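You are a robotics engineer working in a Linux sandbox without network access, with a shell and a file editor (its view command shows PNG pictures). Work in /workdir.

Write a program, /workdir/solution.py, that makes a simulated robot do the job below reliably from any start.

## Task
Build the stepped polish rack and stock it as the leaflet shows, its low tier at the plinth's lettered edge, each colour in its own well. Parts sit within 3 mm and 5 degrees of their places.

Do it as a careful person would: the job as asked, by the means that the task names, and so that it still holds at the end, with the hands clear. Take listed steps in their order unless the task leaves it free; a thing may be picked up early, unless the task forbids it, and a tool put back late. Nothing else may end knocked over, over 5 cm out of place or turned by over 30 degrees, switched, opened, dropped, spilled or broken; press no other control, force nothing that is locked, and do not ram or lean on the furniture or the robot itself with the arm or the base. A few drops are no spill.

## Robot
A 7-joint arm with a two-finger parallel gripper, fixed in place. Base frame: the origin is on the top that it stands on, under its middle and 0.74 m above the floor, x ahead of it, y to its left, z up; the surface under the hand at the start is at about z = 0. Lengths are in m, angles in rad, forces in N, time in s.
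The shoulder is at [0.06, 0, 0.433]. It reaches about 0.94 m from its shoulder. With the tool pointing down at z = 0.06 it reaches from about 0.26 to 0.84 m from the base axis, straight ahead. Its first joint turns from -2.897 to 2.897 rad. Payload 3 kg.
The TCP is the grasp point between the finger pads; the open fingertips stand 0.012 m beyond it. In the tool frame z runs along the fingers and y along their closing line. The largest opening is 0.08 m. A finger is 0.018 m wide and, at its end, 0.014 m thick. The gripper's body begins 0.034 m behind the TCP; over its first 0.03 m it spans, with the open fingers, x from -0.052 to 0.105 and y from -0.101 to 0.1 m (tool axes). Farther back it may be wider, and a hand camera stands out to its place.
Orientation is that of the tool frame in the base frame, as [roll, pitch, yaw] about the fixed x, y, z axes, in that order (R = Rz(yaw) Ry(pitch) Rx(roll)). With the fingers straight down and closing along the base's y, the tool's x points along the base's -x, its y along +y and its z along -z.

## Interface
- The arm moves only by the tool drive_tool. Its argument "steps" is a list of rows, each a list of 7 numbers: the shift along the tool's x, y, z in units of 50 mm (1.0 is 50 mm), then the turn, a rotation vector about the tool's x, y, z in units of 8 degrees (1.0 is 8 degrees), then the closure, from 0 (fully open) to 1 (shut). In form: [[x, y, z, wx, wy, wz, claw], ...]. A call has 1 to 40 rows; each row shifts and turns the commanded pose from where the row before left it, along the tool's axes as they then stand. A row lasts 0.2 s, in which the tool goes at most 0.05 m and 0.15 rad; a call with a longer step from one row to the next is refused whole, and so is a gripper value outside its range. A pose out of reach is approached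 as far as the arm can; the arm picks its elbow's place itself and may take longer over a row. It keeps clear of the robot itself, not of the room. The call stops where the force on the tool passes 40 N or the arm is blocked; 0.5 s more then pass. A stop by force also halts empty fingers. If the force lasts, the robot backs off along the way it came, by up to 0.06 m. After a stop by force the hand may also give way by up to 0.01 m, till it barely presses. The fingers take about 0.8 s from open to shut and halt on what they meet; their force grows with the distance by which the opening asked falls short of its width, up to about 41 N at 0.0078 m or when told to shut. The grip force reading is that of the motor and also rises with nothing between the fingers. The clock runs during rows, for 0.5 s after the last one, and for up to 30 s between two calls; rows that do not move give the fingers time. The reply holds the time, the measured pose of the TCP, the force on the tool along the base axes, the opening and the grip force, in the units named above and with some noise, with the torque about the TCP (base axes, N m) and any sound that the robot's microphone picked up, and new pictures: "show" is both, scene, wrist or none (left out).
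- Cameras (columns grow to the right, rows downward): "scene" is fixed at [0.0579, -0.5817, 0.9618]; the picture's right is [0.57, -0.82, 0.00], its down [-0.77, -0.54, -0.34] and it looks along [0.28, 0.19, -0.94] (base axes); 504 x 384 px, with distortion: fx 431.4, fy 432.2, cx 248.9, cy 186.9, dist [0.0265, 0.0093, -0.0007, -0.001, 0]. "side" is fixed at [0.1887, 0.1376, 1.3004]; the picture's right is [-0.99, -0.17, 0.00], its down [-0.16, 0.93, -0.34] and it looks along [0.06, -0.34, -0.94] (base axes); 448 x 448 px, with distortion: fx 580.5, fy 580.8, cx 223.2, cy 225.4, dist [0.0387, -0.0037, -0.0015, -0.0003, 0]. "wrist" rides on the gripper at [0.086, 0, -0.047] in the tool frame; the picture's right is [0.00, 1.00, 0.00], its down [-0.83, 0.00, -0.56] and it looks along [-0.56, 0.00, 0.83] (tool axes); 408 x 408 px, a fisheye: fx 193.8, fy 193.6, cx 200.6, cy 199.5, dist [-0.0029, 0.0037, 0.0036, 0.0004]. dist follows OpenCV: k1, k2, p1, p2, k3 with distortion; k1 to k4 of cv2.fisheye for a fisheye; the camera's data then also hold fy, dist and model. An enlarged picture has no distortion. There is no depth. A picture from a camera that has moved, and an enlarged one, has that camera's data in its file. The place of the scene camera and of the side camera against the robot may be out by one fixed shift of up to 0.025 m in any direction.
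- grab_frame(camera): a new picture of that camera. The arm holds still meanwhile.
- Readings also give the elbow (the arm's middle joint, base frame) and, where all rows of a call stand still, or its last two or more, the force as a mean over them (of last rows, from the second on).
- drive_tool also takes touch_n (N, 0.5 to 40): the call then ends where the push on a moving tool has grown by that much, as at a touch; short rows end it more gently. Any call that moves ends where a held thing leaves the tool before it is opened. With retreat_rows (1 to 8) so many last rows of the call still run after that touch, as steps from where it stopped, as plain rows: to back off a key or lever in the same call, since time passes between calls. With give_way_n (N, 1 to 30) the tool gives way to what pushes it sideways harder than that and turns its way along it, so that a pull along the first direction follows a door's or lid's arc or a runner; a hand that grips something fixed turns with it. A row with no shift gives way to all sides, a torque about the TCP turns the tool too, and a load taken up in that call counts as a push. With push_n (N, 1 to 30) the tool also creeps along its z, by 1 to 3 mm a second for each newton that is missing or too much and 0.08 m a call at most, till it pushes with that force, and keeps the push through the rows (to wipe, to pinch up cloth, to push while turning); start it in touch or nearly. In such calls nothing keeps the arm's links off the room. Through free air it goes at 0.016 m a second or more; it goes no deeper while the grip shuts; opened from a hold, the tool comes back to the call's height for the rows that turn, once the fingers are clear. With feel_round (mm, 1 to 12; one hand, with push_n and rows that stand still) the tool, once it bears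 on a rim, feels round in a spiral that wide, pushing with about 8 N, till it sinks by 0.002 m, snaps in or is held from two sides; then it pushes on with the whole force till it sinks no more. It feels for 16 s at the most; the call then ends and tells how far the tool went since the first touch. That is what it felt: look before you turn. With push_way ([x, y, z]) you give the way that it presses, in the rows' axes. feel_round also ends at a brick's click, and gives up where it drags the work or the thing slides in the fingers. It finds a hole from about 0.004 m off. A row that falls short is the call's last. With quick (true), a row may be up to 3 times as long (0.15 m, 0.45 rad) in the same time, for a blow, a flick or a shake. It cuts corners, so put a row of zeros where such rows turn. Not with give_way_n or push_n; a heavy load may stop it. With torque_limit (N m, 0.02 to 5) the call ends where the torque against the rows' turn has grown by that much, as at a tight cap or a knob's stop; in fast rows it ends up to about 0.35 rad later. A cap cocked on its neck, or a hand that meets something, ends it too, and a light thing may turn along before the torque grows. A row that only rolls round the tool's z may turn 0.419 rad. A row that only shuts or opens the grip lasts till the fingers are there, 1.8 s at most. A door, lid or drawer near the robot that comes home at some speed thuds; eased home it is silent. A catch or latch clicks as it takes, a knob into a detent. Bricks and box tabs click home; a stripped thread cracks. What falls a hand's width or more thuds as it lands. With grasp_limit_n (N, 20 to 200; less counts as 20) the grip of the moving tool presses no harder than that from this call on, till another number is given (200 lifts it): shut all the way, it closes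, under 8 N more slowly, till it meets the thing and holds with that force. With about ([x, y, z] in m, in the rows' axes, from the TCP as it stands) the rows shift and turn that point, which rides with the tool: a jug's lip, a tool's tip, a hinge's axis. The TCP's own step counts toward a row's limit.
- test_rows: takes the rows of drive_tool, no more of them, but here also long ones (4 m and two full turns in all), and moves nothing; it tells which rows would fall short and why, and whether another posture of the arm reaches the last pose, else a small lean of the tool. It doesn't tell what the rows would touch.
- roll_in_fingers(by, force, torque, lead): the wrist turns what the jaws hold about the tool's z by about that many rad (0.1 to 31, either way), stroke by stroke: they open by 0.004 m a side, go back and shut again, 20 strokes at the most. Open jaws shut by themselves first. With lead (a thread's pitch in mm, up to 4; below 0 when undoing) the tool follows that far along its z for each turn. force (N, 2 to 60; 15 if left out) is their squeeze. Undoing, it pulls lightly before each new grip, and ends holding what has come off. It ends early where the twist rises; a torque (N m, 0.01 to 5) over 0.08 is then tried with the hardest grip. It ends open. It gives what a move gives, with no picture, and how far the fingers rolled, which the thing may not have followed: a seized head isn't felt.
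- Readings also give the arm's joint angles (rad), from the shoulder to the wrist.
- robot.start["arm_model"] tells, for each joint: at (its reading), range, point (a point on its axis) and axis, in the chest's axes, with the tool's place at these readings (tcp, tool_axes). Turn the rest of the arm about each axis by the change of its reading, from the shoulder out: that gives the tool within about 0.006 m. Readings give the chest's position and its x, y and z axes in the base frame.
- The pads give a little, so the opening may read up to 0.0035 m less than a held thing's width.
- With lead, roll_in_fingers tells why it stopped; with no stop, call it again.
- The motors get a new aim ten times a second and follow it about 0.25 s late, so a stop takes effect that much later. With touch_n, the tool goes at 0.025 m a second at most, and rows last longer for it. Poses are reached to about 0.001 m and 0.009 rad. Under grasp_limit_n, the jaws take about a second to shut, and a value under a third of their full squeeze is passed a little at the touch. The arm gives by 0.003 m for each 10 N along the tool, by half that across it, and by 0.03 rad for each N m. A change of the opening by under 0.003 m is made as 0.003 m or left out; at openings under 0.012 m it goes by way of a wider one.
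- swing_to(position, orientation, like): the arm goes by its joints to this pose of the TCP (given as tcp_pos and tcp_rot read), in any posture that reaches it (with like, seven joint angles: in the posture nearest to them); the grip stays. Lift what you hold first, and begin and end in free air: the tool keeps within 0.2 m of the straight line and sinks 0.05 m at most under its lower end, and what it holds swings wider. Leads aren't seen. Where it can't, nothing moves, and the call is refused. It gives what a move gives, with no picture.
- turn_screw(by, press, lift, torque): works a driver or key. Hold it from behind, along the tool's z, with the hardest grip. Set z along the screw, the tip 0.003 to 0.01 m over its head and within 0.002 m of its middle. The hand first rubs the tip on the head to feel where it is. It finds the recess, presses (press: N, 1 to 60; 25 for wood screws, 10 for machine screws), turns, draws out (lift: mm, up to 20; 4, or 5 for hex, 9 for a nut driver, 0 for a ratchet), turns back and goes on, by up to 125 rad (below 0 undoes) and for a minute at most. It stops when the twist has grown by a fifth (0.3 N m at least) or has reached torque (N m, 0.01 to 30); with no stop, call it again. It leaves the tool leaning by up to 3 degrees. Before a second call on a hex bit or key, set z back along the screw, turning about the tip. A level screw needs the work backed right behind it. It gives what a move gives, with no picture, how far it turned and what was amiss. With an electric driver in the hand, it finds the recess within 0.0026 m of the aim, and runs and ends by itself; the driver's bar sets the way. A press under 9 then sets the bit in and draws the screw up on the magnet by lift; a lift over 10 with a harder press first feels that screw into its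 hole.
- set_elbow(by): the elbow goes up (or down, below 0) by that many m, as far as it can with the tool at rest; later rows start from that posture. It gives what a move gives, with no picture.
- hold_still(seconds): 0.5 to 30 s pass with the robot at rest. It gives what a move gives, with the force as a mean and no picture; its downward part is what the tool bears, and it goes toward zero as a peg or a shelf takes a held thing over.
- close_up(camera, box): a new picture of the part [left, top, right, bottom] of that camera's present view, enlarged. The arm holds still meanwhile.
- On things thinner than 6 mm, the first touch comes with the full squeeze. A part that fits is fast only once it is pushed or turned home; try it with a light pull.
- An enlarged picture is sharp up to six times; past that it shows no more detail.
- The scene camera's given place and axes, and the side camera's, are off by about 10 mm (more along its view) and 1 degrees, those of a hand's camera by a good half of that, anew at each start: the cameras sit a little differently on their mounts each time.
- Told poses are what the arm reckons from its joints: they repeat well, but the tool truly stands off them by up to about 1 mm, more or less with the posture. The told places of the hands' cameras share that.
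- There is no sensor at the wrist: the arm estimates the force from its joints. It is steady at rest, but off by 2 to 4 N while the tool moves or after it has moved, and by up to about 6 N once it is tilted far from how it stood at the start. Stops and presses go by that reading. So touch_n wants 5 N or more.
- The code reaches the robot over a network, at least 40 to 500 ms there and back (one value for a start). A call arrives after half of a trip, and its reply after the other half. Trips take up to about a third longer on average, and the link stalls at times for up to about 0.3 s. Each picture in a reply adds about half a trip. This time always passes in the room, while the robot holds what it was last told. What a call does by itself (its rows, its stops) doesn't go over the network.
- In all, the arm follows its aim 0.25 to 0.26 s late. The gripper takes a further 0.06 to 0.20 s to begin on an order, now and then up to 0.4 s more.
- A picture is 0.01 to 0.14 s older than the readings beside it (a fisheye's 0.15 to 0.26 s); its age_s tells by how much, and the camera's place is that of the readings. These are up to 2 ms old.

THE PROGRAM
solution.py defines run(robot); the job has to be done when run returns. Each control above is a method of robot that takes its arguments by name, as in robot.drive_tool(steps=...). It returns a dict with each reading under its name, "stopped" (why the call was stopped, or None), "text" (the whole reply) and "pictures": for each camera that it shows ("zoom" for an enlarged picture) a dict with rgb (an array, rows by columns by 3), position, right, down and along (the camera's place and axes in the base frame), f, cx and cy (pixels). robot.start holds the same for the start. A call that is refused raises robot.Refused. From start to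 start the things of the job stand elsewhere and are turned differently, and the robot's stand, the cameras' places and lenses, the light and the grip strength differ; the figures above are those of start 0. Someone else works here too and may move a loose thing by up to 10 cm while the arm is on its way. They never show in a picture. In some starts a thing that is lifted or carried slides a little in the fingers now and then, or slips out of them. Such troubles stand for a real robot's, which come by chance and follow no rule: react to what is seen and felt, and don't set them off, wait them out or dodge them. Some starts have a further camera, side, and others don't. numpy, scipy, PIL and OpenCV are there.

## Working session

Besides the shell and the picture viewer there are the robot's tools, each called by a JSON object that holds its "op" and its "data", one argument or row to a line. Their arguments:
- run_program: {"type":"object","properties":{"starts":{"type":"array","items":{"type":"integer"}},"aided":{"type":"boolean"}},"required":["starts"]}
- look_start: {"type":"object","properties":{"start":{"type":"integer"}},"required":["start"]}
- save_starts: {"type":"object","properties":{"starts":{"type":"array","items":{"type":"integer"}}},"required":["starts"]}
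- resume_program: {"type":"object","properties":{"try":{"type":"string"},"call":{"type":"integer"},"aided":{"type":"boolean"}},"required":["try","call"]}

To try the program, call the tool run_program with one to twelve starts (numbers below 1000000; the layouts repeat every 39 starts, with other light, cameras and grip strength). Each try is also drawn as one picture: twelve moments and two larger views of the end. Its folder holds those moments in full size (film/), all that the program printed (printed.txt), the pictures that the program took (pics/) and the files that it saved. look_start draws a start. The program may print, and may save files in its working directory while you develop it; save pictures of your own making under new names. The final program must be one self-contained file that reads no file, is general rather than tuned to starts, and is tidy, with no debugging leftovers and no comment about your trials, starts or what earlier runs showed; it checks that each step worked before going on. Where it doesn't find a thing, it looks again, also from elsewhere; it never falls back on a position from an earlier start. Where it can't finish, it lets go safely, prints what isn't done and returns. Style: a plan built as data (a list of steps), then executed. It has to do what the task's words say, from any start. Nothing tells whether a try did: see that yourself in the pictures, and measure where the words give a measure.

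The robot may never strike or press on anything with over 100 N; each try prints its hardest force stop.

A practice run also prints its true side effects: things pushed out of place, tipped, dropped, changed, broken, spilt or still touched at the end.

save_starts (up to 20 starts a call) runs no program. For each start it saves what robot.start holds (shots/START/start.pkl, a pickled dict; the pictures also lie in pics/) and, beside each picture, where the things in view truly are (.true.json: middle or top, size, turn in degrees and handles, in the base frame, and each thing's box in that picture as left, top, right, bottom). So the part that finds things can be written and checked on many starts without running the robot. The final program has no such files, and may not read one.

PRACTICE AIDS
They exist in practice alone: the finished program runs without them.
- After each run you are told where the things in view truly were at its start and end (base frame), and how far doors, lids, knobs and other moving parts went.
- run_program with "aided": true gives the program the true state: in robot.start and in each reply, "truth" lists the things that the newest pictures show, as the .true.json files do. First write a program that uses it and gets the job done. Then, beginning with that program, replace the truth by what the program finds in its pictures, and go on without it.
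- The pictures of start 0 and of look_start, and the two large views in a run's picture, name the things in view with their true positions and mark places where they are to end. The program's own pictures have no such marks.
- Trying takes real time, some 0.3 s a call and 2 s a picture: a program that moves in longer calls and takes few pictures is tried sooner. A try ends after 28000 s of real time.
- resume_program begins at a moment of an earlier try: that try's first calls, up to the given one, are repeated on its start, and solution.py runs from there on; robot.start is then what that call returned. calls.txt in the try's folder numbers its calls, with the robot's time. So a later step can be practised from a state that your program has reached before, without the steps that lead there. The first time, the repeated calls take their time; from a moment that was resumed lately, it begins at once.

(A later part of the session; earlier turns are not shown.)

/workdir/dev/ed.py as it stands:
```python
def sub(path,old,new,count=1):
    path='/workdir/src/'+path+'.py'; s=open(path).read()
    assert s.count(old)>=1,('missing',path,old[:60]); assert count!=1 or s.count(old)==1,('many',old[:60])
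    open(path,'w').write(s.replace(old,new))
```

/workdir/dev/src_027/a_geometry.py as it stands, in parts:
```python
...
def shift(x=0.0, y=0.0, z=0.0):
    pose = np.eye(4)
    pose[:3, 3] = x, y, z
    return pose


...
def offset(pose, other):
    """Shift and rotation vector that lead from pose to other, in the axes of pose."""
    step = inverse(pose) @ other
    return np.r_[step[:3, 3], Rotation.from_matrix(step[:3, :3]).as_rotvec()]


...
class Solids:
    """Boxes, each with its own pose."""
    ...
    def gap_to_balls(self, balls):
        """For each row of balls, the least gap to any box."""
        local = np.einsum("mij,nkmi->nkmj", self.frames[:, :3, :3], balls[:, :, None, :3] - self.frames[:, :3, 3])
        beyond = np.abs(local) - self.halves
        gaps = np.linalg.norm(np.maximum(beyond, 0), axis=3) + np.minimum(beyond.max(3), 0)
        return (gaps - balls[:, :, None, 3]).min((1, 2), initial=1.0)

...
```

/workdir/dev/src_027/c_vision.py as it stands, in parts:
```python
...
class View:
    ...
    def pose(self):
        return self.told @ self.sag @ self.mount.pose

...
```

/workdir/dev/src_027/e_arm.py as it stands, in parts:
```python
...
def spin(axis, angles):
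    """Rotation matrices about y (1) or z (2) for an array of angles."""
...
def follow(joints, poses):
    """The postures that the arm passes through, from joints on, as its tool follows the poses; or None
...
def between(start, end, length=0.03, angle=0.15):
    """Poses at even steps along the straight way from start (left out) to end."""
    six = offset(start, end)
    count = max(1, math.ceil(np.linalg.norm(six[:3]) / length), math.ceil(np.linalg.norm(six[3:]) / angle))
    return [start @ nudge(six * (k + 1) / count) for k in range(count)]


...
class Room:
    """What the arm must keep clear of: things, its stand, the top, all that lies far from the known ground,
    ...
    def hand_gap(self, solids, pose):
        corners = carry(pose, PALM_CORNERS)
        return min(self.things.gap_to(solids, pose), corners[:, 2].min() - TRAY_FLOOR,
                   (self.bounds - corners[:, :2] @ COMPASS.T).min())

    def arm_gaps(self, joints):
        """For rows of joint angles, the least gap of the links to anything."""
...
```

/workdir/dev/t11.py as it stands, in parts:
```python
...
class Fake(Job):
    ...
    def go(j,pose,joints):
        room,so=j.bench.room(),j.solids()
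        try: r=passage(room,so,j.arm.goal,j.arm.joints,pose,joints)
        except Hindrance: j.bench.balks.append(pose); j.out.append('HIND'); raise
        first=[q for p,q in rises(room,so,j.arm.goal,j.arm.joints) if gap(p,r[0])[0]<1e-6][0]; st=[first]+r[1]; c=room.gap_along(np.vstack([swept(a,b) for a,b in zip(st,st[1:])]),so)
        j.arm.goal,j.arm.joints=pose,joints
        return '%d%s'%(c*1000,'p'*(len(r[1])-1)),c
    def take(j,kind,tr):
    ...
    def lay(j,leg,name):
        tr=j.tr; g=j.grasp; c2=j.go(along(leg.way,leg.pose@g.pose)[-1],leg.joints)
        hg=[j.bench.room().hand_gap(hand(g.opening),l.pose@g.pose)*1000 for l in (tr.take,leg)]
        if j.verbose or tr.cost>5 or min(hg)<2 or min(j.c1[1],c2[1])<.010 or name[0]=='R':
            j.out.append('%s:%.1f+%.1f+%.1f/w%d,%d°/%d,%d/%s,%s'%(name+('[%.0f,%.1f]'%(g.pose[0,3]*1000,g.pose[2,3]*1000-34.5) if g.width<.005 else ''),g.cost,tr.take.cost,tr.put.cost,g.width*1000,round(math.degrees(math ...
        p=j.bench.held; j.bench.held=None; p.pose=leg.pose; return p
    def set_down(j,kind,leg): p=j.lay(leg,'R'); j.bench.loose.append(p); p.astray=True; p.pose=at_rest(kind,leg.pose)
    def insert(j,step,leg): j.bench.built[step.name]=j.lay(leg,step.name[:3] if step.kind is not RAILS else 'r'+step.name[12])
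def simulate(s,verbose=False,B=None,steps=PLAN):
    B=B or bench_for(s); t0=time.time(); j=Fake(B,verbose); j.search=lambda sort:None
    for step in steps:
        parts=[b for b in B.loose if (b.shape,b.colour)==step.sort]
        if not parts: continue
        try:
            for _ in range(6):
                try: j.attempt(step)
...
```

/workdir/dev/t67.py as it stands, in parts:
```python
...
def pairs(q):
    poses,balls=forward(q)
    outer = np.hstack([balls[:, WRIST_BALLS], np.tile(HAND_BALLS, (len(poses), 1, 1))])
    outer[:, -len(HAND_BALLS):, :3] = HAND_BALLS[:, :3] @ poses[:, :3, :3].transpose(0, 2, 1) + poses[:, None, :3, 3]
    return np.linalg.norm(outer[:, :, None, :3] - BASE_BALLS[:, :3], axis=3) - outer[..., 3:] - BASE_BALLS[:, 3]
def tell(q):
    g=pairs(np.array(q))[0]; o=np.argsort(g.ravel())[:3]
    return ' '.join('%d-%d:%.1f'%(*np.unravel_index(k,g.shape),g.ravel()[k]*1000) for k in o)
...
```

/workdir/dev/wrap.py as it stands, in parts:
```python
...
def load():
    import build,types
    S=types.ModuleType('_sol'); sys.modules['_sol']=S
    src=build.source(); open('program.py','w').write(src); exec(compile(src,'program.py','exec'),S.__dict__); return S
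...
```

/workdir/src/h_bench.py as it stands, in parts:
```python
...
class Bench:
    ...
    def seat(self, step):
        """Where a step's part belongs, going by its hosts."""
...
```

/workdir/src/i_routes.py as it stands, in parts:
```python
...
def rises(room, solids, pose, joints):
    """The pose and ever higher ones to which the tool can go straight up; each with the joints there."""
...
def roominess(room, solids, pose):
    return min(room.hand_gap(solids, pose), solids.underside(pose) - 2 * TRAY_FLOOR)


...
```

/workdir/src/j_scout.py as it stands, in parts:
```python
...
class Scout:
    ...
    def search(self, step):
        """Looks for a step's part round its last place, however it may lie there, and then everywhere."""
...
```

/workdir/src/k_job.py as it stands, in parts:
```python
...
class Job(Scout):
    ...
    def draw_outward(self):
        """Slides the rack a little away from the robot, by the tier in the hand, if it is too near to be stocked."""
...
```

```bash
cd /workdir/dev; export OMP_NUM_THREADS=1; cat > t68.py <<'E'
from t67 import *
import collections
D=[x for f in sorted(glob.glob('/workdir/runs/029*/probe.pkl')) for x in pickle.load(open(f,'rb'))]
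def why(x):
    m=re.search(r'\(row \d+: ([^;]*)',x[5]); return m[1] if m else 'ok'
if __name__=='__main__':
    print(collections.Counter((why(x),x[3][0]>.003 or x[3][1]>.03) for x in D))
    for x in sorted(D,key=lambda x:-pairs(x[1]).min()):
        if (x[3][0]>.003 or x[3][1]>.03) and pairs(x[1]).min()>.009: print(why(x)[-12:],x[1],'%.0f %.2f'%(x[3][0]*1000,x[3][1]),tell(x[1]))
E
python3 t68.py | cut -c1-170
```

```text
Counter({("the arm would meet the robot's body", np.True_): 111, ('ok', np.False_): 91, ('joint 5, 6 at its end (1 is at the shoulder)', np.True_): 15, ('joint 4 at its e
he shoulder) [-0.24  0.02 -0.53  2.62 -2.87 -0.55  0.81] 12 0.00 10-3:60.1 10-4:63.0 5-4:90.1
he shoulder) [-0.87  0.27  1.44  2.73  2.34 -0.58 -3.65] 22 0.00 10-3:50.5 10-4:59.4 10-1:72.4
he shoulder) [ 1.05  0.01 -0.79  2.77 -2.87 -0.22 -0.85] 47 0.00 4-4:37.3 7-3:44.9 7-4:52.1
he shoulder) [-1.02  0.16  1.84  2.78  2.85 -0.57 -2.23] 44 0.00 11-3:33.5 5-4:38.7 8-3:40.9
robot's body [ 0.72 -0.55 -1.31  2.83  2.6  -0.57 -1.79] 77 0.01 8-3:31.6 5-4:34.8 4-4:39.6
robot's body [ 0.62  0.18 -1.28  2.76 -2.85 -0.53 -2.73] 67 0.00 8-3:31.3 8-4:41.7 5-4:45.4
he shoulder) [ 0.99  0.11 -0.62  3.03  1.09  0.26 -3.44] 30 0.01 3-4:30.0 3-3:33.0 10-1:77.0
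he shoulder) [ 0.87 -0.23 -0.55  2.69 -2.85 -0.57 -1.77] 58 0.01 8-4:28.8 8-3:34.9 7-4:40.8
he shoulder) [-0.43  0.12  0.3   3.04  1.37  0.03 -2.91] 54 0.00 10-1:27.1 3-4:28.1 3-3:29.5
robot's body [ 2.53  0.22 -1.85  2.84 -2.68 -0.52 -3.15] 74 0.00 5-4:26.5 4-4:29.5 8-3:31.2
robot's body [ 0.3   0.23 -1.72  2.71 -2.74 -0.56  0.99] 42 0.01 10-3:26.1 10-4:32.3 10-2:64.0
robot's body [ 1.93  0.28 -1.69  2.7  -2.73 -0.58  1.19] 85 0.00 10-3:26.0 10-4:31.9 10-2:64.9
robot's body [ 0.66  0.07 -1.31  2.81 -2.88 -0.42 -2.68] 67 0.00 8-3:25.9 4-4:28.0 5-4:30.1
he shoulder) [-1.11 -0.24  0.62  2.7  -2.86 -0.57  1.17] 85 0.00 10-4:23.5 10-3:25.6 5-4:61.8
he shoulder) [ 0.26  0.06 -0.26  2.7   2.81 -0.57 -0.85] 32 0.01 8-3:22.4 8-4:31.1 7-4:33.3
he shoulder) [ 0.12  0.13 -0.98  2.82 -2.88 -0.56  0.17] 17 0.01 10-3:21.7 5-4:25.1 6-3:31.5
robot's body [ 1.47  0.32 -1.05  2.95  2.19  0.01 -0.44] 69 0.01 4-4:21.6 8-1:27.8 4-3:34.2
he shoulder) [-1.26  0.03  1.29  2.82  2.88 -0.22 -2.15] 22 0.00 4-4:21.2 5-4:40.1 4-3:41.3
robot's body [ 2.62  0.2  -1.77  2.88 -2.44 -0.29  0.45] 53 0.01 4-4:21.2 10-1:24.4 10-3:32.2
robot's body [ 0.44  0.38 -0.02  2.95  1.14  0.28 -0.6 ] 61 0.00 11-1:20.6 11-0:24.4 3-3:50.5
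he shoulder) [-2.87  0.41  1.98  2.89  2.39 -0.57 -3.05] 48 0.00 10-3:20.0 5-4:27.3 4-4:27.9
robot's body [-0.63  0.41  0.1   2.79 -2.74  0.11 -3.21] 57 0.01 11-0:20.0 11-1:32.2 4-3:33.1
robot's body [ 0.55  0.42  0.13  2.75  2.47  0.09 -2.19] 70 0.00 11-0:19.9 11-1:36.2 4-3:59.3
robot's body [ 1.49  0.23 -0.54  2.9   2.41  0.01 -1.65] 79 0.00 11-1:19.6 4-4:20.2 4-3:28.0
robot's body [ 1.04  0.46 -0.1   2.77  2.24  0.07 -1.97] 67 0.01 11-0:19.5 11-1:32.7 4-3:69.8
robot's body [-1.07  0.09  1.09  2.87 -2.54 -0.12 -1.46] 82 0.00 4-4:19.4 7-3:36.2 4-3:36.5
robot's body [-0.09  0.39 -0.53  2.92  2.33  0.1  -1.19] 29 0.00 11-0:19.3 11-1:19.8 4-4:22.1
robot's body [ 1.2  -0.46 -1.31  2.9   2.4  -0.33 -0.76] 71 0.01 4-4:19.2 8-1:20.1 8-3:23.8
he shoulder) [ 1.44  0.24 -0.84  3.03  1.56  0.21  0.01] 10 0.00 8-1:19.1 3-3:28.2 3-4:28.6
robot's body [-2.21  0.46  1.04  2.89 -2.47  0.1  -1.89] 87 0.00 4-4:19.0 4-3:27.8 1-4:35.4
robot's body [ 0.26 -0.49 -1.26  2.95  2.19 -0.49 -3.22] 70 0.00 10-3:17.4 4-4:21.3 5-4:29.7
robot's body [-1.74  0.22  1.53  2.86  2.67 -0.3  -1.56] 43 0.00 4-4:16.7 8-1:18.2 5-4:29.4
robot's body [ 2.1   0.24 -0.56  3.    2.05 -0.05 -0.95] 7 0.00 11-1:16.7 4-4:17.3 4-3:26.1
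robot's body [ 0.91 -0.32 -0.97  2.99  2.1  -0.05 -2.54] 72 0.00 4-4:16.5 4-3:34.9 5-4:42.8
robot's body [ 0.68  0.12 -1.4   2.87 -2.65 -0.32 -0.21] 44 0.00 4-4:15.5 5-4:27.4 5-3:32.7
robot's body [ 1.12 -0.31 -1.33  2.91  2.36 -0.39 -2.14] 69 0.00 11-1:15.4 4-4:20.5 5-4:31.0
robot's body [ 0.39  0.06 -1.29  2.85 -2.88 -0.3   0.64] 23 0.00 4-4:14.3 10-1:23.1 5-4:26.2
robot's body [ 0.86  0.56 -0.43  2.81  2.48  0.22 -1.54] 72 0.00 11-0:14.1 11-1:39.2 4-3:43.2
robot's body [-1.29  0.5   0.38  2.92 -2.34  0.21 -1.02] 18 0.01 7-1:14.1 6-1:16.0 4-3:16.8
robot's body [ 0.1   0.16 -0.26  2.94  2.4   0.15 -2.43] 63 0.00 4-4:12.9 4-3:17.3 11-1:18.5
robot's body [ 0.42  0.32 -1.4   2.89 -2.53 -0.1  -2.7 ] 82 0.00 4-4:12.5 8-1:18.8 4-3:23.4
he shoulder) [-1.02  0.11  0.74  2.73  2.86 -0.57 -0.42] 49 0.02 7-3:12.1 7-4:12.4 8-3:32.4
robot's body [ 2.41  0.12 -2.16  2.88 -2.66 -0.36  1.32] 48 0.00 4-4:12.0 10-3:13.3 5-4:20.8
he shoulder) [-1.63  0.26  1.67  2.83  2.88 -0.57 -2.34] 33 0.00 11-3:11.9 5-4:22.1 11-2:26.5
robot's body [-1.6   0.14  1.29  2.86  2.83 -0.29 -2.07] 53 0.00 4-4:11.4 5-4:24.6 11-1:26.6
he shoulder) [-0.15 -0.05  0.95  2.93 -2.37 -0.24  1.21] 68 0.00 4-4:11.4 1-4:18.3 5-4:29.9
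robot's body [ 0.99  0.32 -0.48  2.82 -2.51 -0.24 -3.42] 35 0.01 11-1:11.2 8-1:22.7 11-0:34.3
robot's body [ 1.96  0.2  -1.12  2.9  -2.67 -0.47 -0.17] 35 0.00 4-4:11.2 5-4:11.2 5-3:15.1
robot's body [ 0.44  0.55  0.13  2.96  1.23 -0.24  1.34] 48 0.00 8-1:11.2 8-0:12.0 7-1:14.8
robot's body [-1.    0.38  0.16  2.92 -2.35  0.08 -0.77] 17 0.00 10-1:11.0 4-3:15.1 4-4:17.6
robot's body [ 2.85  0.31 -1.89  2.86 -2.57 -0.41  0.95] 48 0.00 10-3:10.5 4-4:23.4 10-2:24.1
he shoulder) [ 1.23  0.03  0.03  3.04 -0.5   0.22 -3.4 ] 38 0.00 1-4:9.6 2-4:12.9 2-3:17.4
robot's body [ 0.23  0.19  0.3   2.91  2.24 -0.09 -1.56] 61 0.00 11-1:9.5 4-4:28.5 11-0:35.9
he shoulder) [-0.22  0.19  0.67  3.03  1.16  0.37 -3.15] 25 0.01 10-1:9.3 3-3:29.6 3-4:29.7
```

```bash
cd /workdir/dev; export OMP_NUM_THREADS=1; cat > t69.py <<'E'
from t68 import *
from scipy.optimize import least_squares
edge=[x[1] for x in D if 'body' in why(x)]+[[0.44,0.46,0.02,2.86,2.36,0.09,1.34],[0.46,0.48,0.01,2.85,2.38,0.1,1.33],[0.5,0.17,0.05,2.95,2.2,0.0,-1.33]]
edge=np.array(edge)
free=np.array([x[1] for x in D if 'body' not in why(x)]+[x[2] for x in D]+[c[2]['joint angles'] for f in glob.glob('/workdir/runs/02[2-8]*/calls.pkl') for c in pickle.load(open(f,'rb'))])
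free=free[pairs(free).min((1,2))<.05]; free=np.unique(free.round(2),axis=0,return_index=True)[0]; print(len(edge),len(free))
def frames(q):
    axes = list(itertools.accumulate((spin(2 - k % 2, q[:, k]) for k in range(7)), np.matmul))
    elbow = SHOULDER + axes[2] @ UPPER_ARM; wrist = elbow + axes[3] @ FOREARM; o=np.tile(SHOULDER,(len(q),1))
    return axes+[np.tile(np.eye(3),(len(q),1,1))],[o]*3+[elbow,wrist,wrist,wrist+axes[5]@(WRIST_TO_TCP*EX),o]
M=[b for b in LINK_BALLS[9:]]+[(6,0,y,.207-.084,.035) for y in (-.076,0,.076)]+[(6,.09,0,.207-.055,.012)]
Bb=[(7,-.01,0,-.323,.107),(7,.0,0,-.228,.08),(0,0,0,-.15,.07),(0,0,.03,-.08,.07),(0,0,.065,0,.07),(0,0,-.065,0,.07),(7,-.08,0,-.293,.1)]
def place(L,P,F):
    return np.stack([F[1][b[0]]+F[0][b[0]]@p[:3] for b,p in zip(L,P)],1)
def gaps(x,F):
    P=x.reshape(-1,4); a,b=P[:len(M)],P[len(M):]
    return np.linalg.norm(place(M,a,F)[:,:,None]-place(Bb,b,F)[:,None],axis=3)-a[:,None,3]-b[:,3]
FE,FF=frames(edge),frames(free)
for sign in (1,-1):
  Bb[3]=(0,0,sign*.03,-.08,.07)
  x0=np.array([b[1:] for b in M+Bb],float).ravel()
  for name,wl in (('fixed links',30),('free links',.5)):
    w=np.r_[np.full(32,wl),np.full(len(x0)-32,.25)]
    def res(x): return np.r_[gaps(x,FE).min((1,2)),np.minimum(gaps(x,FF).min((1,2)),0),w*(x-x0)]*1000
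    r=least_squares(res,x0,loss='soft_l1',f_scale=3,x_scale=.01,max_nfev=60)
    e=gaps(r.x,FE).min((1,2))*1000; f=gaps(r.x,FF).min((1,2))*1000
    print(sign,name,'edge',np.percentile(e,[0,5,25,50,75,95,100]),e[-3:],'free',np.percentile(f,[0,.5,2]))
    pickle.dump((M,Bb,r.x),open('/tmp/fit_%d_%s.pkl'%(sign,name[:4]),'wb'))
    print((r.x.reshape(-1,4)*1000).round().astype(int).tolist()[8*(wl>1):])
e=pairs(edge).min((1,2))*1000; print('old',np.percentile(e,[0,5,25,50,75,95,100]),np.percentile(pairs(free).min((1,2))*1000,[0,.5,2]))
E
python3 t69.py
```

```text
117 923
1 fixed links edge [-10.16  -4.77  -1.17   0.56   1.65   8.17  25.73] [14.45 12.17  0.76] free [-14.47  -4.41  -0.43]
[[2, -67, 136, 66], [0, 0, 123, 35], [-1, 69, 145, 62], [103, -5, 149, 33], [-8, -3, -312, 86], [6, 6, -257, 66], [-8, -5, -156, 47], [-13, 29, -81, 36], [1, 83, 0, 58], [-1, -76, -23, 68], [-80, 0, -293, 100]]
1 free links edge [-7.48 -3.35 -1.05  0.32  1.86  5.28  7.76] [ 0.45  0.2  -0.19] free [-8.85 -2.8  -0.28]
[[0, 50, -170, 55], [-3, 80, -90, 47], [1, 67, 10, 62], [0, -10, 0, 56], [-91, 0, -21, 47], [-83, 1, 30, 50], [-88, 0, 75, 47], [-45, -9, 118, 28], [3, -69, 132, 45], [0, 0, 123, 35], [0, 78, 142, 37], [98, -3, 139, 22], [-13, -2, -298, 105], [8, 6, -251, 83], [-5, -5, -146, 64], [-1, 25, -110, 51], [2, 82, -10, 64], [-3, -74, -36, 76], [-80, 0, -293, 100]]
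-1 fixed links edge [-29.59  -2.81  -0.97   0.14   1.4    6.99  15.87] [12.02 11.16 -0.03] free [-15.42  -2.63   0.39]
[[-1, -67, 141, 39], [0, 0, 123, 35], [-2, 71, 147, 35], [91, -1, 132, 23], [-9, -13, -324, 106], [6, 6, -258, 93], [-2, -1, -149, 69], [-3, -100, -108, 26], [1, 83, 0, 59], [7, -81, -5, 59], [-80, 0, -293, 100]]
-1 free links edge [-8.28 -2.93 -0.88  0.29  1.75  5.26 10.27] [ 0.43 -0.36 -0.09] free [-6.08 -2.76 -0.38]
[[0, 50, -170, 55], [-4, 81, -90, 46], [0, 67, 8, 60], [0, -10, 0, 56], [-87, 1, -22, 50], [-85, -2, 29, 52], [-88, 0, 75, 47], [-39, -4, 105, 30], [2, -69, 137, 41], [0, 0, 123, 35], [0, 82, 144, 30], [99, -4, 141, 16], [-14, -3, -305, 111], [9, 7, -251, 86], [-3, -3, -148, 65], [3, -66, -80, 61], [3, 82, -6, 63], [0, -73, -12, 73], [-80, 0, -293, 100]]
old [-36.2  -18.17  -4.79   1.92  12.46  22.44  31.65] [-61.58 -42.47 -27.76]
```

```bash
cd /workdir/dev; export OMP_NUM_THREADS=1; cat > t70.py <<'E'
src=open('t69.py').read().split('for sign in')[0]; exec(src)
M[:]=list(LINK_BALLS[9:16])+[(6,-.039,0,.105,.03),(6,0,-.069,.137,.041),(6,0,.082,.144,.03),(6,.099,0,.141,.016)]
Bb[:]=[(0,-.014,0,-.305,.111),(0,.009,0,-.251,.086),(0,0,0,-.148,.065),(0,0,-.066,-.08,.061),(0,0,.082,-.006,.063),(0,0,-.073,-.012,.073),(0,0,0,0,.06)]
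for fixed in (2,):
    for k in range(fixed): Bb[k]=(7,)+Bb[k][1:]
    x0=np.array([b[1:] for b in M+Bb],float).ravel()
    w=np.r_[np.full(28,30),np.full(len(x0)-28,.15)]
    def res(x): return np.r_[gaps(x,FE).min((1,2)),np.minimum(gaps(x,FF).min((1,2)),0),w*(x-x0)]*1000
    r=least_squares(res,x0,loss='soft_l1',f_scale=4,x_scale=.01,max_nfev=100)
    e=gaps(r.x,FE).min((1,2))*1000; f=gaps(r.x,FF).min((1,2))*1000
    print('edge',np.percentile(e,[0,5,25,50,75,95,100]),e[-3:],'free',np.percentile(f,[0,.5,2]))
    print((r.x.reshape(-1,4)*1000).round().astype(int).tolist()[7:])
    G=gaps(r.x,FE); import collections; print(collections.Counter(tuple(map(int,np.unravel_index(g.argmin(),g.shape))) for g in G))
    for k in np.argsort(-e)[:6]: print(edge[k],e[k],np.unravel_index(G[k].argmin(),G[k].shape))
E
python3 t70.py
```

```text
117 923
edge [-4.62 -2.75 -0.64  0.22  1.23  3.43 12.87] [-0.08 -0.17  0.13] free [-3.35 -1.82 -0.11]
[[-29, 5, 142, 27], [0, -69, 144, 35], [0, 85, 152, 21], [92, -1, 135, 20], [-15, 4, -303, 111], [7, 5, -261, 95], [-3, -9, -151, 71], [-10, -92, -96, 43], [2, 83, 2, 58], [1, -75, -8, 67], [0, 0, 0, 60]]
Counter({(10, 1): 19, (8, 1): 18, (4, 4): 17, (4, 5): 17, (9, 1): 16, (7, 1): 6, (9, 3): 4, (8, 3): 4, (9, 2): 4, (1, 5): 2, (8, 0): 2, (4, 3): 1, (10, 2): 1, (5, 4): 1, (8, 2): 1, (10, 3): 1, (9, 0): 1, (1, 4): 1, (2, 2): 1})
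[-1.29  0.08  1.01  2.89  2.88 -0.52  0.41] 12.866705779447846 (np.int64(4), np.int64(4))
[ 1.96  0.2  -1.12  2.9  -2.67 -0.47 -0.17] 9.11660304041545 (np.int64(4), np.int64(5))
[ 0.93  0.03 -1.03  2.88 -2.88 -0.32  1.91] 5.300567930607681 (np.int64(4), np.int64(5))
[ 0.98  0.11  0.43  3.03 -0.81  0.45 -2.86] 4.280051365157557 (np.int64(1), np.int64(4))
[ 2.85  0.31 -1.89  2.86 -2.57 -0.41  0.95] 3.8308593302725233 (np.int64(4), np.int64(5))
[-2.21  0.46  1.04  2.89 -2.47  0.1  -1.89] 3.6282644702719384 (np.int64(4), np.int64(4))
```

```bash
cd /workdir/dev; export OMP_NUM_THREADS=1; python3 - <<'E'
from ed import sub
sub('e_arm','''# The robot keeps the balls of its wrist and of its hand out of those round its base.
WRIST_BALLS = slice(9, None)
HAND_BALLS = np.array([[0, y, -0.084, 0.035] for y in (-0.076, 0, 0.076)] + [[0.09, 0, -0.055, 0.01]])
BASE_BALLS = np.array([[0.05, 0, 0.11, 0.107], [0.069, 0, 0.205, 0.088], [0.06, 0, 0.28, 0.066], [0.06, 0, 0.385, 0.105],
                       [0.06, 0, 0.433, 0.12], [-0.02, 0, 0.14, 0.1]])
''','''# The robot keeps the balls of its wrist and of its hand out of those round its base and round its turning trunk.
WRIST_BALLS = slice(9, 16)
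HAND_BALLS = np.array([[-0.029, 0, -0.065, 0.027], [0, -0.069, -0.063, 0.035], [0, 0.085, -0.055, 0.021], [0.092, 0, -0.072, 0.02]])
BASE_BALLS = np.array([[0.045, 0.004, 0.13, 0.115], [0.067, 0.005, 0.172, 0.099], [-0.02, 0, 0.14, 0.1]])
TRUNK_BALLS = np.array([[-0.003, -0.009, -0.151, 0.075], [-0.01, -0.092, -0.096, 0.047], [0.002, 0.083, 0.002, 0.063], [0, -0.075, -0.008, 0.072]])
''')
sub('e_arm','''        outer = np.hstack([balls[:, WRIST_BALLS], np.tile(HAND_BALLS, (len(poses), 1, 1))])
        outer[:, -len(HAND_BALLS):, :3] = HAND_BALLS[:, :3] @ poses[:, :3, :3].transpose(0, 2, 1) + poses[:, None, :3, 3]
        to_base = np.linalg.norm(outer[:, :, None, :3] - BASE_BALLS[:, :3], axis=3) - outer[..., 3:] - BASE_BALLS[:, 3]
        return np.minimum.reduce([self.things.gap_to_balls(balls), to_base.min((1, 2)),
''','''        outer = np.hstack([balls[:, WRIST_BALLS], placed(HAND_BALLS, poses[:, :3, :3], poses[:, None, :3, 3])])
        inner = np.hstack([np.tile(BASE_BALLS, (len(poses), 1, 1)), placed(TRUNK_BALLS, spin(2, np.atleast_2d(joints)[:, 0]), SHOULDER)])
        to_self = np.linalg.norm(outer[:, :, None, :3] - inner[:, None, :, :3], axis=3) - outer[..., 3:] - inner[:, None, :, 3]
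        return np.minimum.reduce([self.things.gap_to_balls(balls), to_self.min((1, 2)),
''')
sub('e_arm','''def postures(pose):''','''def placed(balls, axes, origins):
    """The balls as carried by each of some frames."""
    return np.dstack([balls[:, :3] @ axes.transpose(0, 2, 1) + origins, np.tile(balls[:, 3], (len(axes), 1))])


def postures(pose):''')
sub('e_arm','''        balked = 4 * sum(any(np.abs(offset(pose, balk) / BALK_SIZE).max() < 1 for pose in route) for balk in self.balks)
''','')
sub('e_arm','''        return best[0] + balked, best[1]''','''        return best[0] + 4 * self.balked(route), best[1]''')
sub('e_arm','''    def posture(self, route, near=None):''','''    def balked(self, route):
        """How many of the balks lie on a route."""
        return sum(any(np.abs(offset(pose, balk) / BALK_SIZE).max() < 1 for pose in route) for balk in self.balks)

    def posture(self, route, near=None):''')
sub('h_bench','''            if min(np.linalg.norm((part.place - view.pose[:3, 3])[:2]) for view in views) < 0.2:''','''            if any(np.linalg.norm((part.place - view.pose[:3, 3])[:2]) < 0.2 for view in views):''')
E
cat > t71.py <<'E'
src=open('t69.py').read().split('def frames')[0].replace("free=free[pairs(free).min((1,2))<.05];",""); exec(src)
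room=Room([],[(0,0,0),(2,2,0),(2,-2,0),(-2,2,0),(-2,-2,0)],[]); room.things=Solids([]); _sol.HEADROOM=5
print(np.percentile(room.arm_gaps(edge)*1000,[0,5,25,50,75,95,100]),room.arm_gaps(edge)[-3:]*1000,np.percentile(room.arm_gaps(free)*1000,[0,.1,.5,2]))
E
python3 t71.py; (python3 t66.py 4 10 59 > /tmp/f1.txt & python3 t66.py 12 37 8 > /tmp/f2.txt; wait); cat /tmp/f1.txt /tmp/f2.txt | cut -c1-700
```

```text
4/L28 pl(284,227,-44°) t(-48,328,-41°) 27s rl[15,7.5]:7.0+0.3+2.3/w4,2°/8,0/33,18pp rm[15,-3.0]:1.3+1.3+0.8/w4,2°/0,8/18p,17p rt[15,0.0]:1.9+2.7+0.2/w4,2°/-3,11/12p,28 tea:0.0+0.2+0.8/w15,0°/24,6/36,3p
10/L30 pl(271,204,-90°) t(-55,323,-56°) 95s low:4.1+0.9+1.1/w67,8°/35,14/21p,23 rl[15,7.5]:7.0+0.4+2.1/w4,2°/9,0/29,17p rt[0,7.5]:9.2+1.8+0.7/w4,2°/-2,18/12p,34 ora:0.2+0.3+1.2/w15,15°/12,5/27,4pp HIND HIND HIND HIND HIND HIND yellow bottle:FAIL blu:0.2+0.4+1.7/w15,15°/32,5/28,4p
59/L30 pl(274,209,-95°) t(-60,321,-45°) 40s rl[15,7.5]:7.0+0.3+2.1/w4,2°/9,0/30,18p rt[15,7.5]:7.0+2.2+1.1/w4,2°/-3,18/13p,21p ora:0.2+0.2+1.1/w15,15°/16,5/26,4pp HIND yel:0.2+0.2+1.9/w15,15°/14,5/12p,4pp blu:0.2+0.4+1.6/w15,15°/32,5/29,4p
12/L23 pl(314,-127,-98°) t(187,134,-86°) 46s rig:0.0+0.3+0.3/w10,0°/50,50/5p,32 mid:0.6+3.2+0.5/w47,12°/1,18/26p,16p R:4.7+1.5+0.2/w67,25°/16,16/31p,8 top:4.0+1.7+1.3/w67,0°/38,23/31,27pp rl[15,7.5]:7.0+0.3+2.5/w4,2°/8,0/30,16p rt[15,-3.0]:1.3+1.3+0.5/w4,2°/0,8/11p,25 red:0.1+0.3+3.0/w15,10°/50,6/29,1ppp yel:0.1+0.4+1.8/w15,10°/33,5/37p,4p
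37/L6 pl(313,1,-91°) t(193,255,-91°) 76s low:4.0+0.3+1.4/w67,0°/28,14/41,29p rail of the low tier:FAIL rm[-1,-2.9]:3.4+1.7+2.0/w4,12°/-1,7/26,8p rt[0,0.0]:3.8+2.9+1.9/w4,12°/-2,10/10p,21p HIND red:0.2+0.5+3.4/w15,15°/16,4/18p,1ppp ora:0.2+0.3+6.9/w15,15°/19,5/5p,1p yel:0.0+0.5+4.7/w15,0°/18,5/4p,1p gre:0.2+0.4+1.0/w15,15°/22,11/5p,4p blu:0.2+0.2+1.7/w15,15°/16,5/26,4p
8/L28 pl(290,227,-41°) t(-54,335,-52°) 23s rl[15,7.5]:7.0+0.2+2.2/w4,2°/10,0/26,18pp rm[15,-3.0]:1.3+1.2+0.6/w4,2°/0,8/18p,27 rt[15,0.0]:1.9+2.6+0.2/w4,2°/-3,11/34,28Traceback (most recent call last):
  File "/workdir/dev/t71.py", line 1, in <module>
    src=open('t69.py').read().split('def frames')[0].replace("free=free[pairs(free).min((1,2))<.05];",""); exec(src)
                                                                                                           ~~~~^^^^^
  File "<string>", line 6
    free=np.unique(free.round(2),axis=0,return_index=True)[0]; print(len(edge),len(free))
IndentationError: unexpected indent
```

```bash
cd /workdir/dev; export OMP_NUM_THREADS=1; sed -i 's/free=free\[pairs(free).min((1,2))<.05\];","")/free=free[pairs(free).min((1,2))<.05]; ","")/' t71.py; python3 t71.py; python3 - <<'E'
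s=open('t11.py').read()
s=s.replace("""    def insert(j,step,leg): j.bench.built[step.name]=j.lay(leg,step.name[:3] if step.kind is not RAILS else 'r'+step.name[12])
""","""    def insert(j,step,leg):
        p=j.lay(leg,step.name[:3] if step.kind is not RAILS else 'r'+step.name[12])
        if step.kind is TIERS:
            j.bench.held=p; g=j.arm.goal
            def drive(pose,**k): j.out.append('DRAW%.0f'%(gap(pose,j.arm.goal)[0]*1000)); j.arm.goal=pose
            j.arm.drive=drive; j.draw_outward(); j.arm.goal=g; j.bench.held=None; p.pose=j.bench.seat(step)
        j.bench.built[step.name]=p
""")
s=s.replace("except Hindrance: j.bench.balks.append(pose); j.out.append('HIND'); raise","except Hindrance:\n            j.bench.balks.append(pose); j.out.append('HIND')\n            if os.environ.get('DUMP'): import pickle; pickle.dump((room,so,j.arm.goal,j.arm.joints,pose,joints),open(os.environ['DUMP'],'wb')); os._exit(0)\n            raise")
open('t11.py','w').write(s)
E
cat > t72.py <<'E'
from t11 import *
import pickle
room,so,a,qa,b,qb=pickle.load(open(sys.argv[1],'rb'))
for p,q in ((a,qa),(b,qb)):
    print('pose',p[:3,3]*1000,'z',p[:3,2],'x',p[:3,0],q)
    for pose,j in rises(room,so,p,q): print('  ',pose[2,3]*1000,j,'hand %.1f room %.1f arm %.1f'%(room.hand_gap(so,pose)*1000,roominess(room,so,pose)*1000,room.arm_gaps(j)[0]*1000))
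    for h in (.01,.025,.05):
        f=follow(q,between(p,shift(z=h)@p,.02)); print('   up',h,None if f is None else (f[-1],room.arm_gaps(f)*1000,room.hand_gap(so,shift(z=h)@p)*1000))
E
DUMP=/tmp/h10.pkl python3 t66.py 10 & python3 t66.py 37 | cut -c1-700; wait; python3 t72.py /tmp/h10.pkl
```

```text
117 7464
37/L6 pl(313,1,-91°) t(193,255,-91°) 35s low:4.0+0.3+1.4/w67,0°/28,14/41,29p DRAW40 rl[15,7.5]:7.0+0.5+2.4/w4,2°/8,0/26,19pp rm[0,0.0]:3.8+1.1+0.7/w4,12°/1,8/19pp,16p rt[15,0.0]:1.9+1.6+0.5/w4,2°/-1,11/11p,22 red:0.2+0.4+1.2/w15,15°/12,9/33,3ppp ora:0.2+0.3+2.1/w15,15°/18,5/11p,4p yel:0.2+0.2+1.7/w15,15°/15,5/12p,4p
pose [385.46 -10.7  123.71] z [-0.22  0.13 -0.97] x [-0.84  0.48  0.26] [-0.01  0.26 -0.01  2.75  0.35  0.38  0.16]
   123.70627211689977 [-0.01  0.26 -0.01  2.75  0.35  0.38  0.16] hand 36.5 room 36.5 arm 106.3
   148.70627211689975 [ 0.01  0.17 -0.04  2.78  0.3   0.45  0.2 ] hand 42.6 room 42.6 arm 84.9
   173.70627211689975 [ 0.01  0.07 -0.06  2.79  0.25  0.53  0.25] hand 42.6 room 42.6 arm 90.3
   203.70627211689978 [ 0.01 -0.04 -0.07  2.8   0.19  0.62  0.29] hand 50.0 room 50.0 arm 105.1
   243.70627211689978 [-0.   -0.17 -0.08  2.8   0.15  0.76  0.33] hand 50.0 room 50.0 arm 84.8
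   293.7062721168998 [-0.01 -0.32 -0.07  2.77  0.11  0.93  0.37] hand 50.0 room 50.0 arm 87.3
   353.70627211689975 [-0.02 -0.45 -0.07  2.7   0.09  1.13  0.4 ] hand 50.0 room 50.0 arm 58.0
   up 0.01 (array([-0.  ,  0.22, -0.03,  2.76,  0.33,  0.41,  0.17]), array([106.25,  98.76]), np.float64(36.47133309996773))
   up 0.025 (array([ 0.01,  0.17, -0.04,  2.78,  0.3 ,  0.45,  0.2 ]), array([106.25,  96.45,  84.92]), np.float64(42.64633309996155))
   up 0.05 (array([ 0.01,  0.07, -0.06,  2.79,  0.24,  0.53,  0.25]), array([106.25,  92.63,  81.51,  90.37]), np.float64(42.64633309996155))
pose [224.58 156.84 137.89] z [ 0.26 -0.   -0.97] x [ 0.97 -0.01  0.26] [ 0.55  0.13  0.06  2.93 -2.28  0.21 -0.26]
   137.88650865761142 [ 0.55  0.13  0.06  2.93 -2.28  0.21 -0.26] hand 4.3 room 4.3 arm 38.8
   up 0.01 (array([ 0.55,  0.07,  0.03,  2.96, -2.21,  0.18, -0.35]), array([38.82, 40.33]), np.float64(9.199999999990819))
   up 0.025 (array([ 0.55, -0.01,  0.  ,  3.01, -2.07,  0.16, -0.52]), array([38.82, 40.8 , 26.01]), np.float64(14.299999999985674))
   up 0.05 NoneTraceback (most recent call last):
  File "/workdir/dev/t71.py", line 2, in <module>
    room=Room([],[(0,0,0),(2,2,0),(2,-2,0),(-2,2,0),(-2,-2,0)],[]); room.things=Solids([]); _sol.HEADROOM=5
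                                                                                            ^^^^
NameError: name '_sol' is not defined
```

```bash
cd /workdir && ls && ls src dev | head -120 && wc -l src/* && cp -r src dev/src_030
```

```text
dev
pics
runs
shots
solution.py
src
start0
view
dev:
__pycache__
build.py
cal.pkl
calls.py
devsol.py
dims.py
dims2.py
dropsol.py
ed.py
lab.py
lg.sh
mont.py
probe1.py
res.py
show.py
slid.py
src_022
src_023
src_024
src_027
st.py
t1.py
t10.py
t11.py
t12.py
t13.py
t14.py
t15.py
t16.py
t17.py
t18.py
t19.py
t2.py
t20.py
t21.py
t22.py
t23.py
t24.py
t25.py
t26.py
t27.py
t27b.py
t28.py
t29.py
t3.py
t30.py
t31.py
t32.py
t33.py
t34.py
t35.py
t36.py
t37.py
t38.py
t39.py
t4.py
t40.py
t41.py
t42.py
t43.py
t44.py
t45.py
t46.py
t47.py
t48.py
t49.py
t5.py
t50.py
t51.py
t52.py
t53.py
t54.py
t55.py
t56.py
t57.py
t58.py
t59.py
t6.py
t60.py
t61.py
t62.py
t63.py
t64.py
t65.py
t66.py
t67.py
t68.py
t69.py
t7.py
t70.py
t71.py
t72.py
t8.py
t9.py
util.py
wrap.py
x0.py

src:
a_geometry.py
b_shapes.py
c_vision.py
d_finding.py
e_arm.py
f_control.py
g_plan.py
h_bench.py
i_routes.py
j_scout.py
k_job.py
   116 src/a_geometry.py
   253 src/b_shapes.py
   287 src/c_vision.py
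   137 src/d_finding.py
   215 src/e_arm.py
   107 src/f_control.py
   198 src/g_plan.py
   265 src/h_bench.py
   226 src/i_routes.py
   227 src/j_scout.py
   334 src/k_job.py
  2365 total
```

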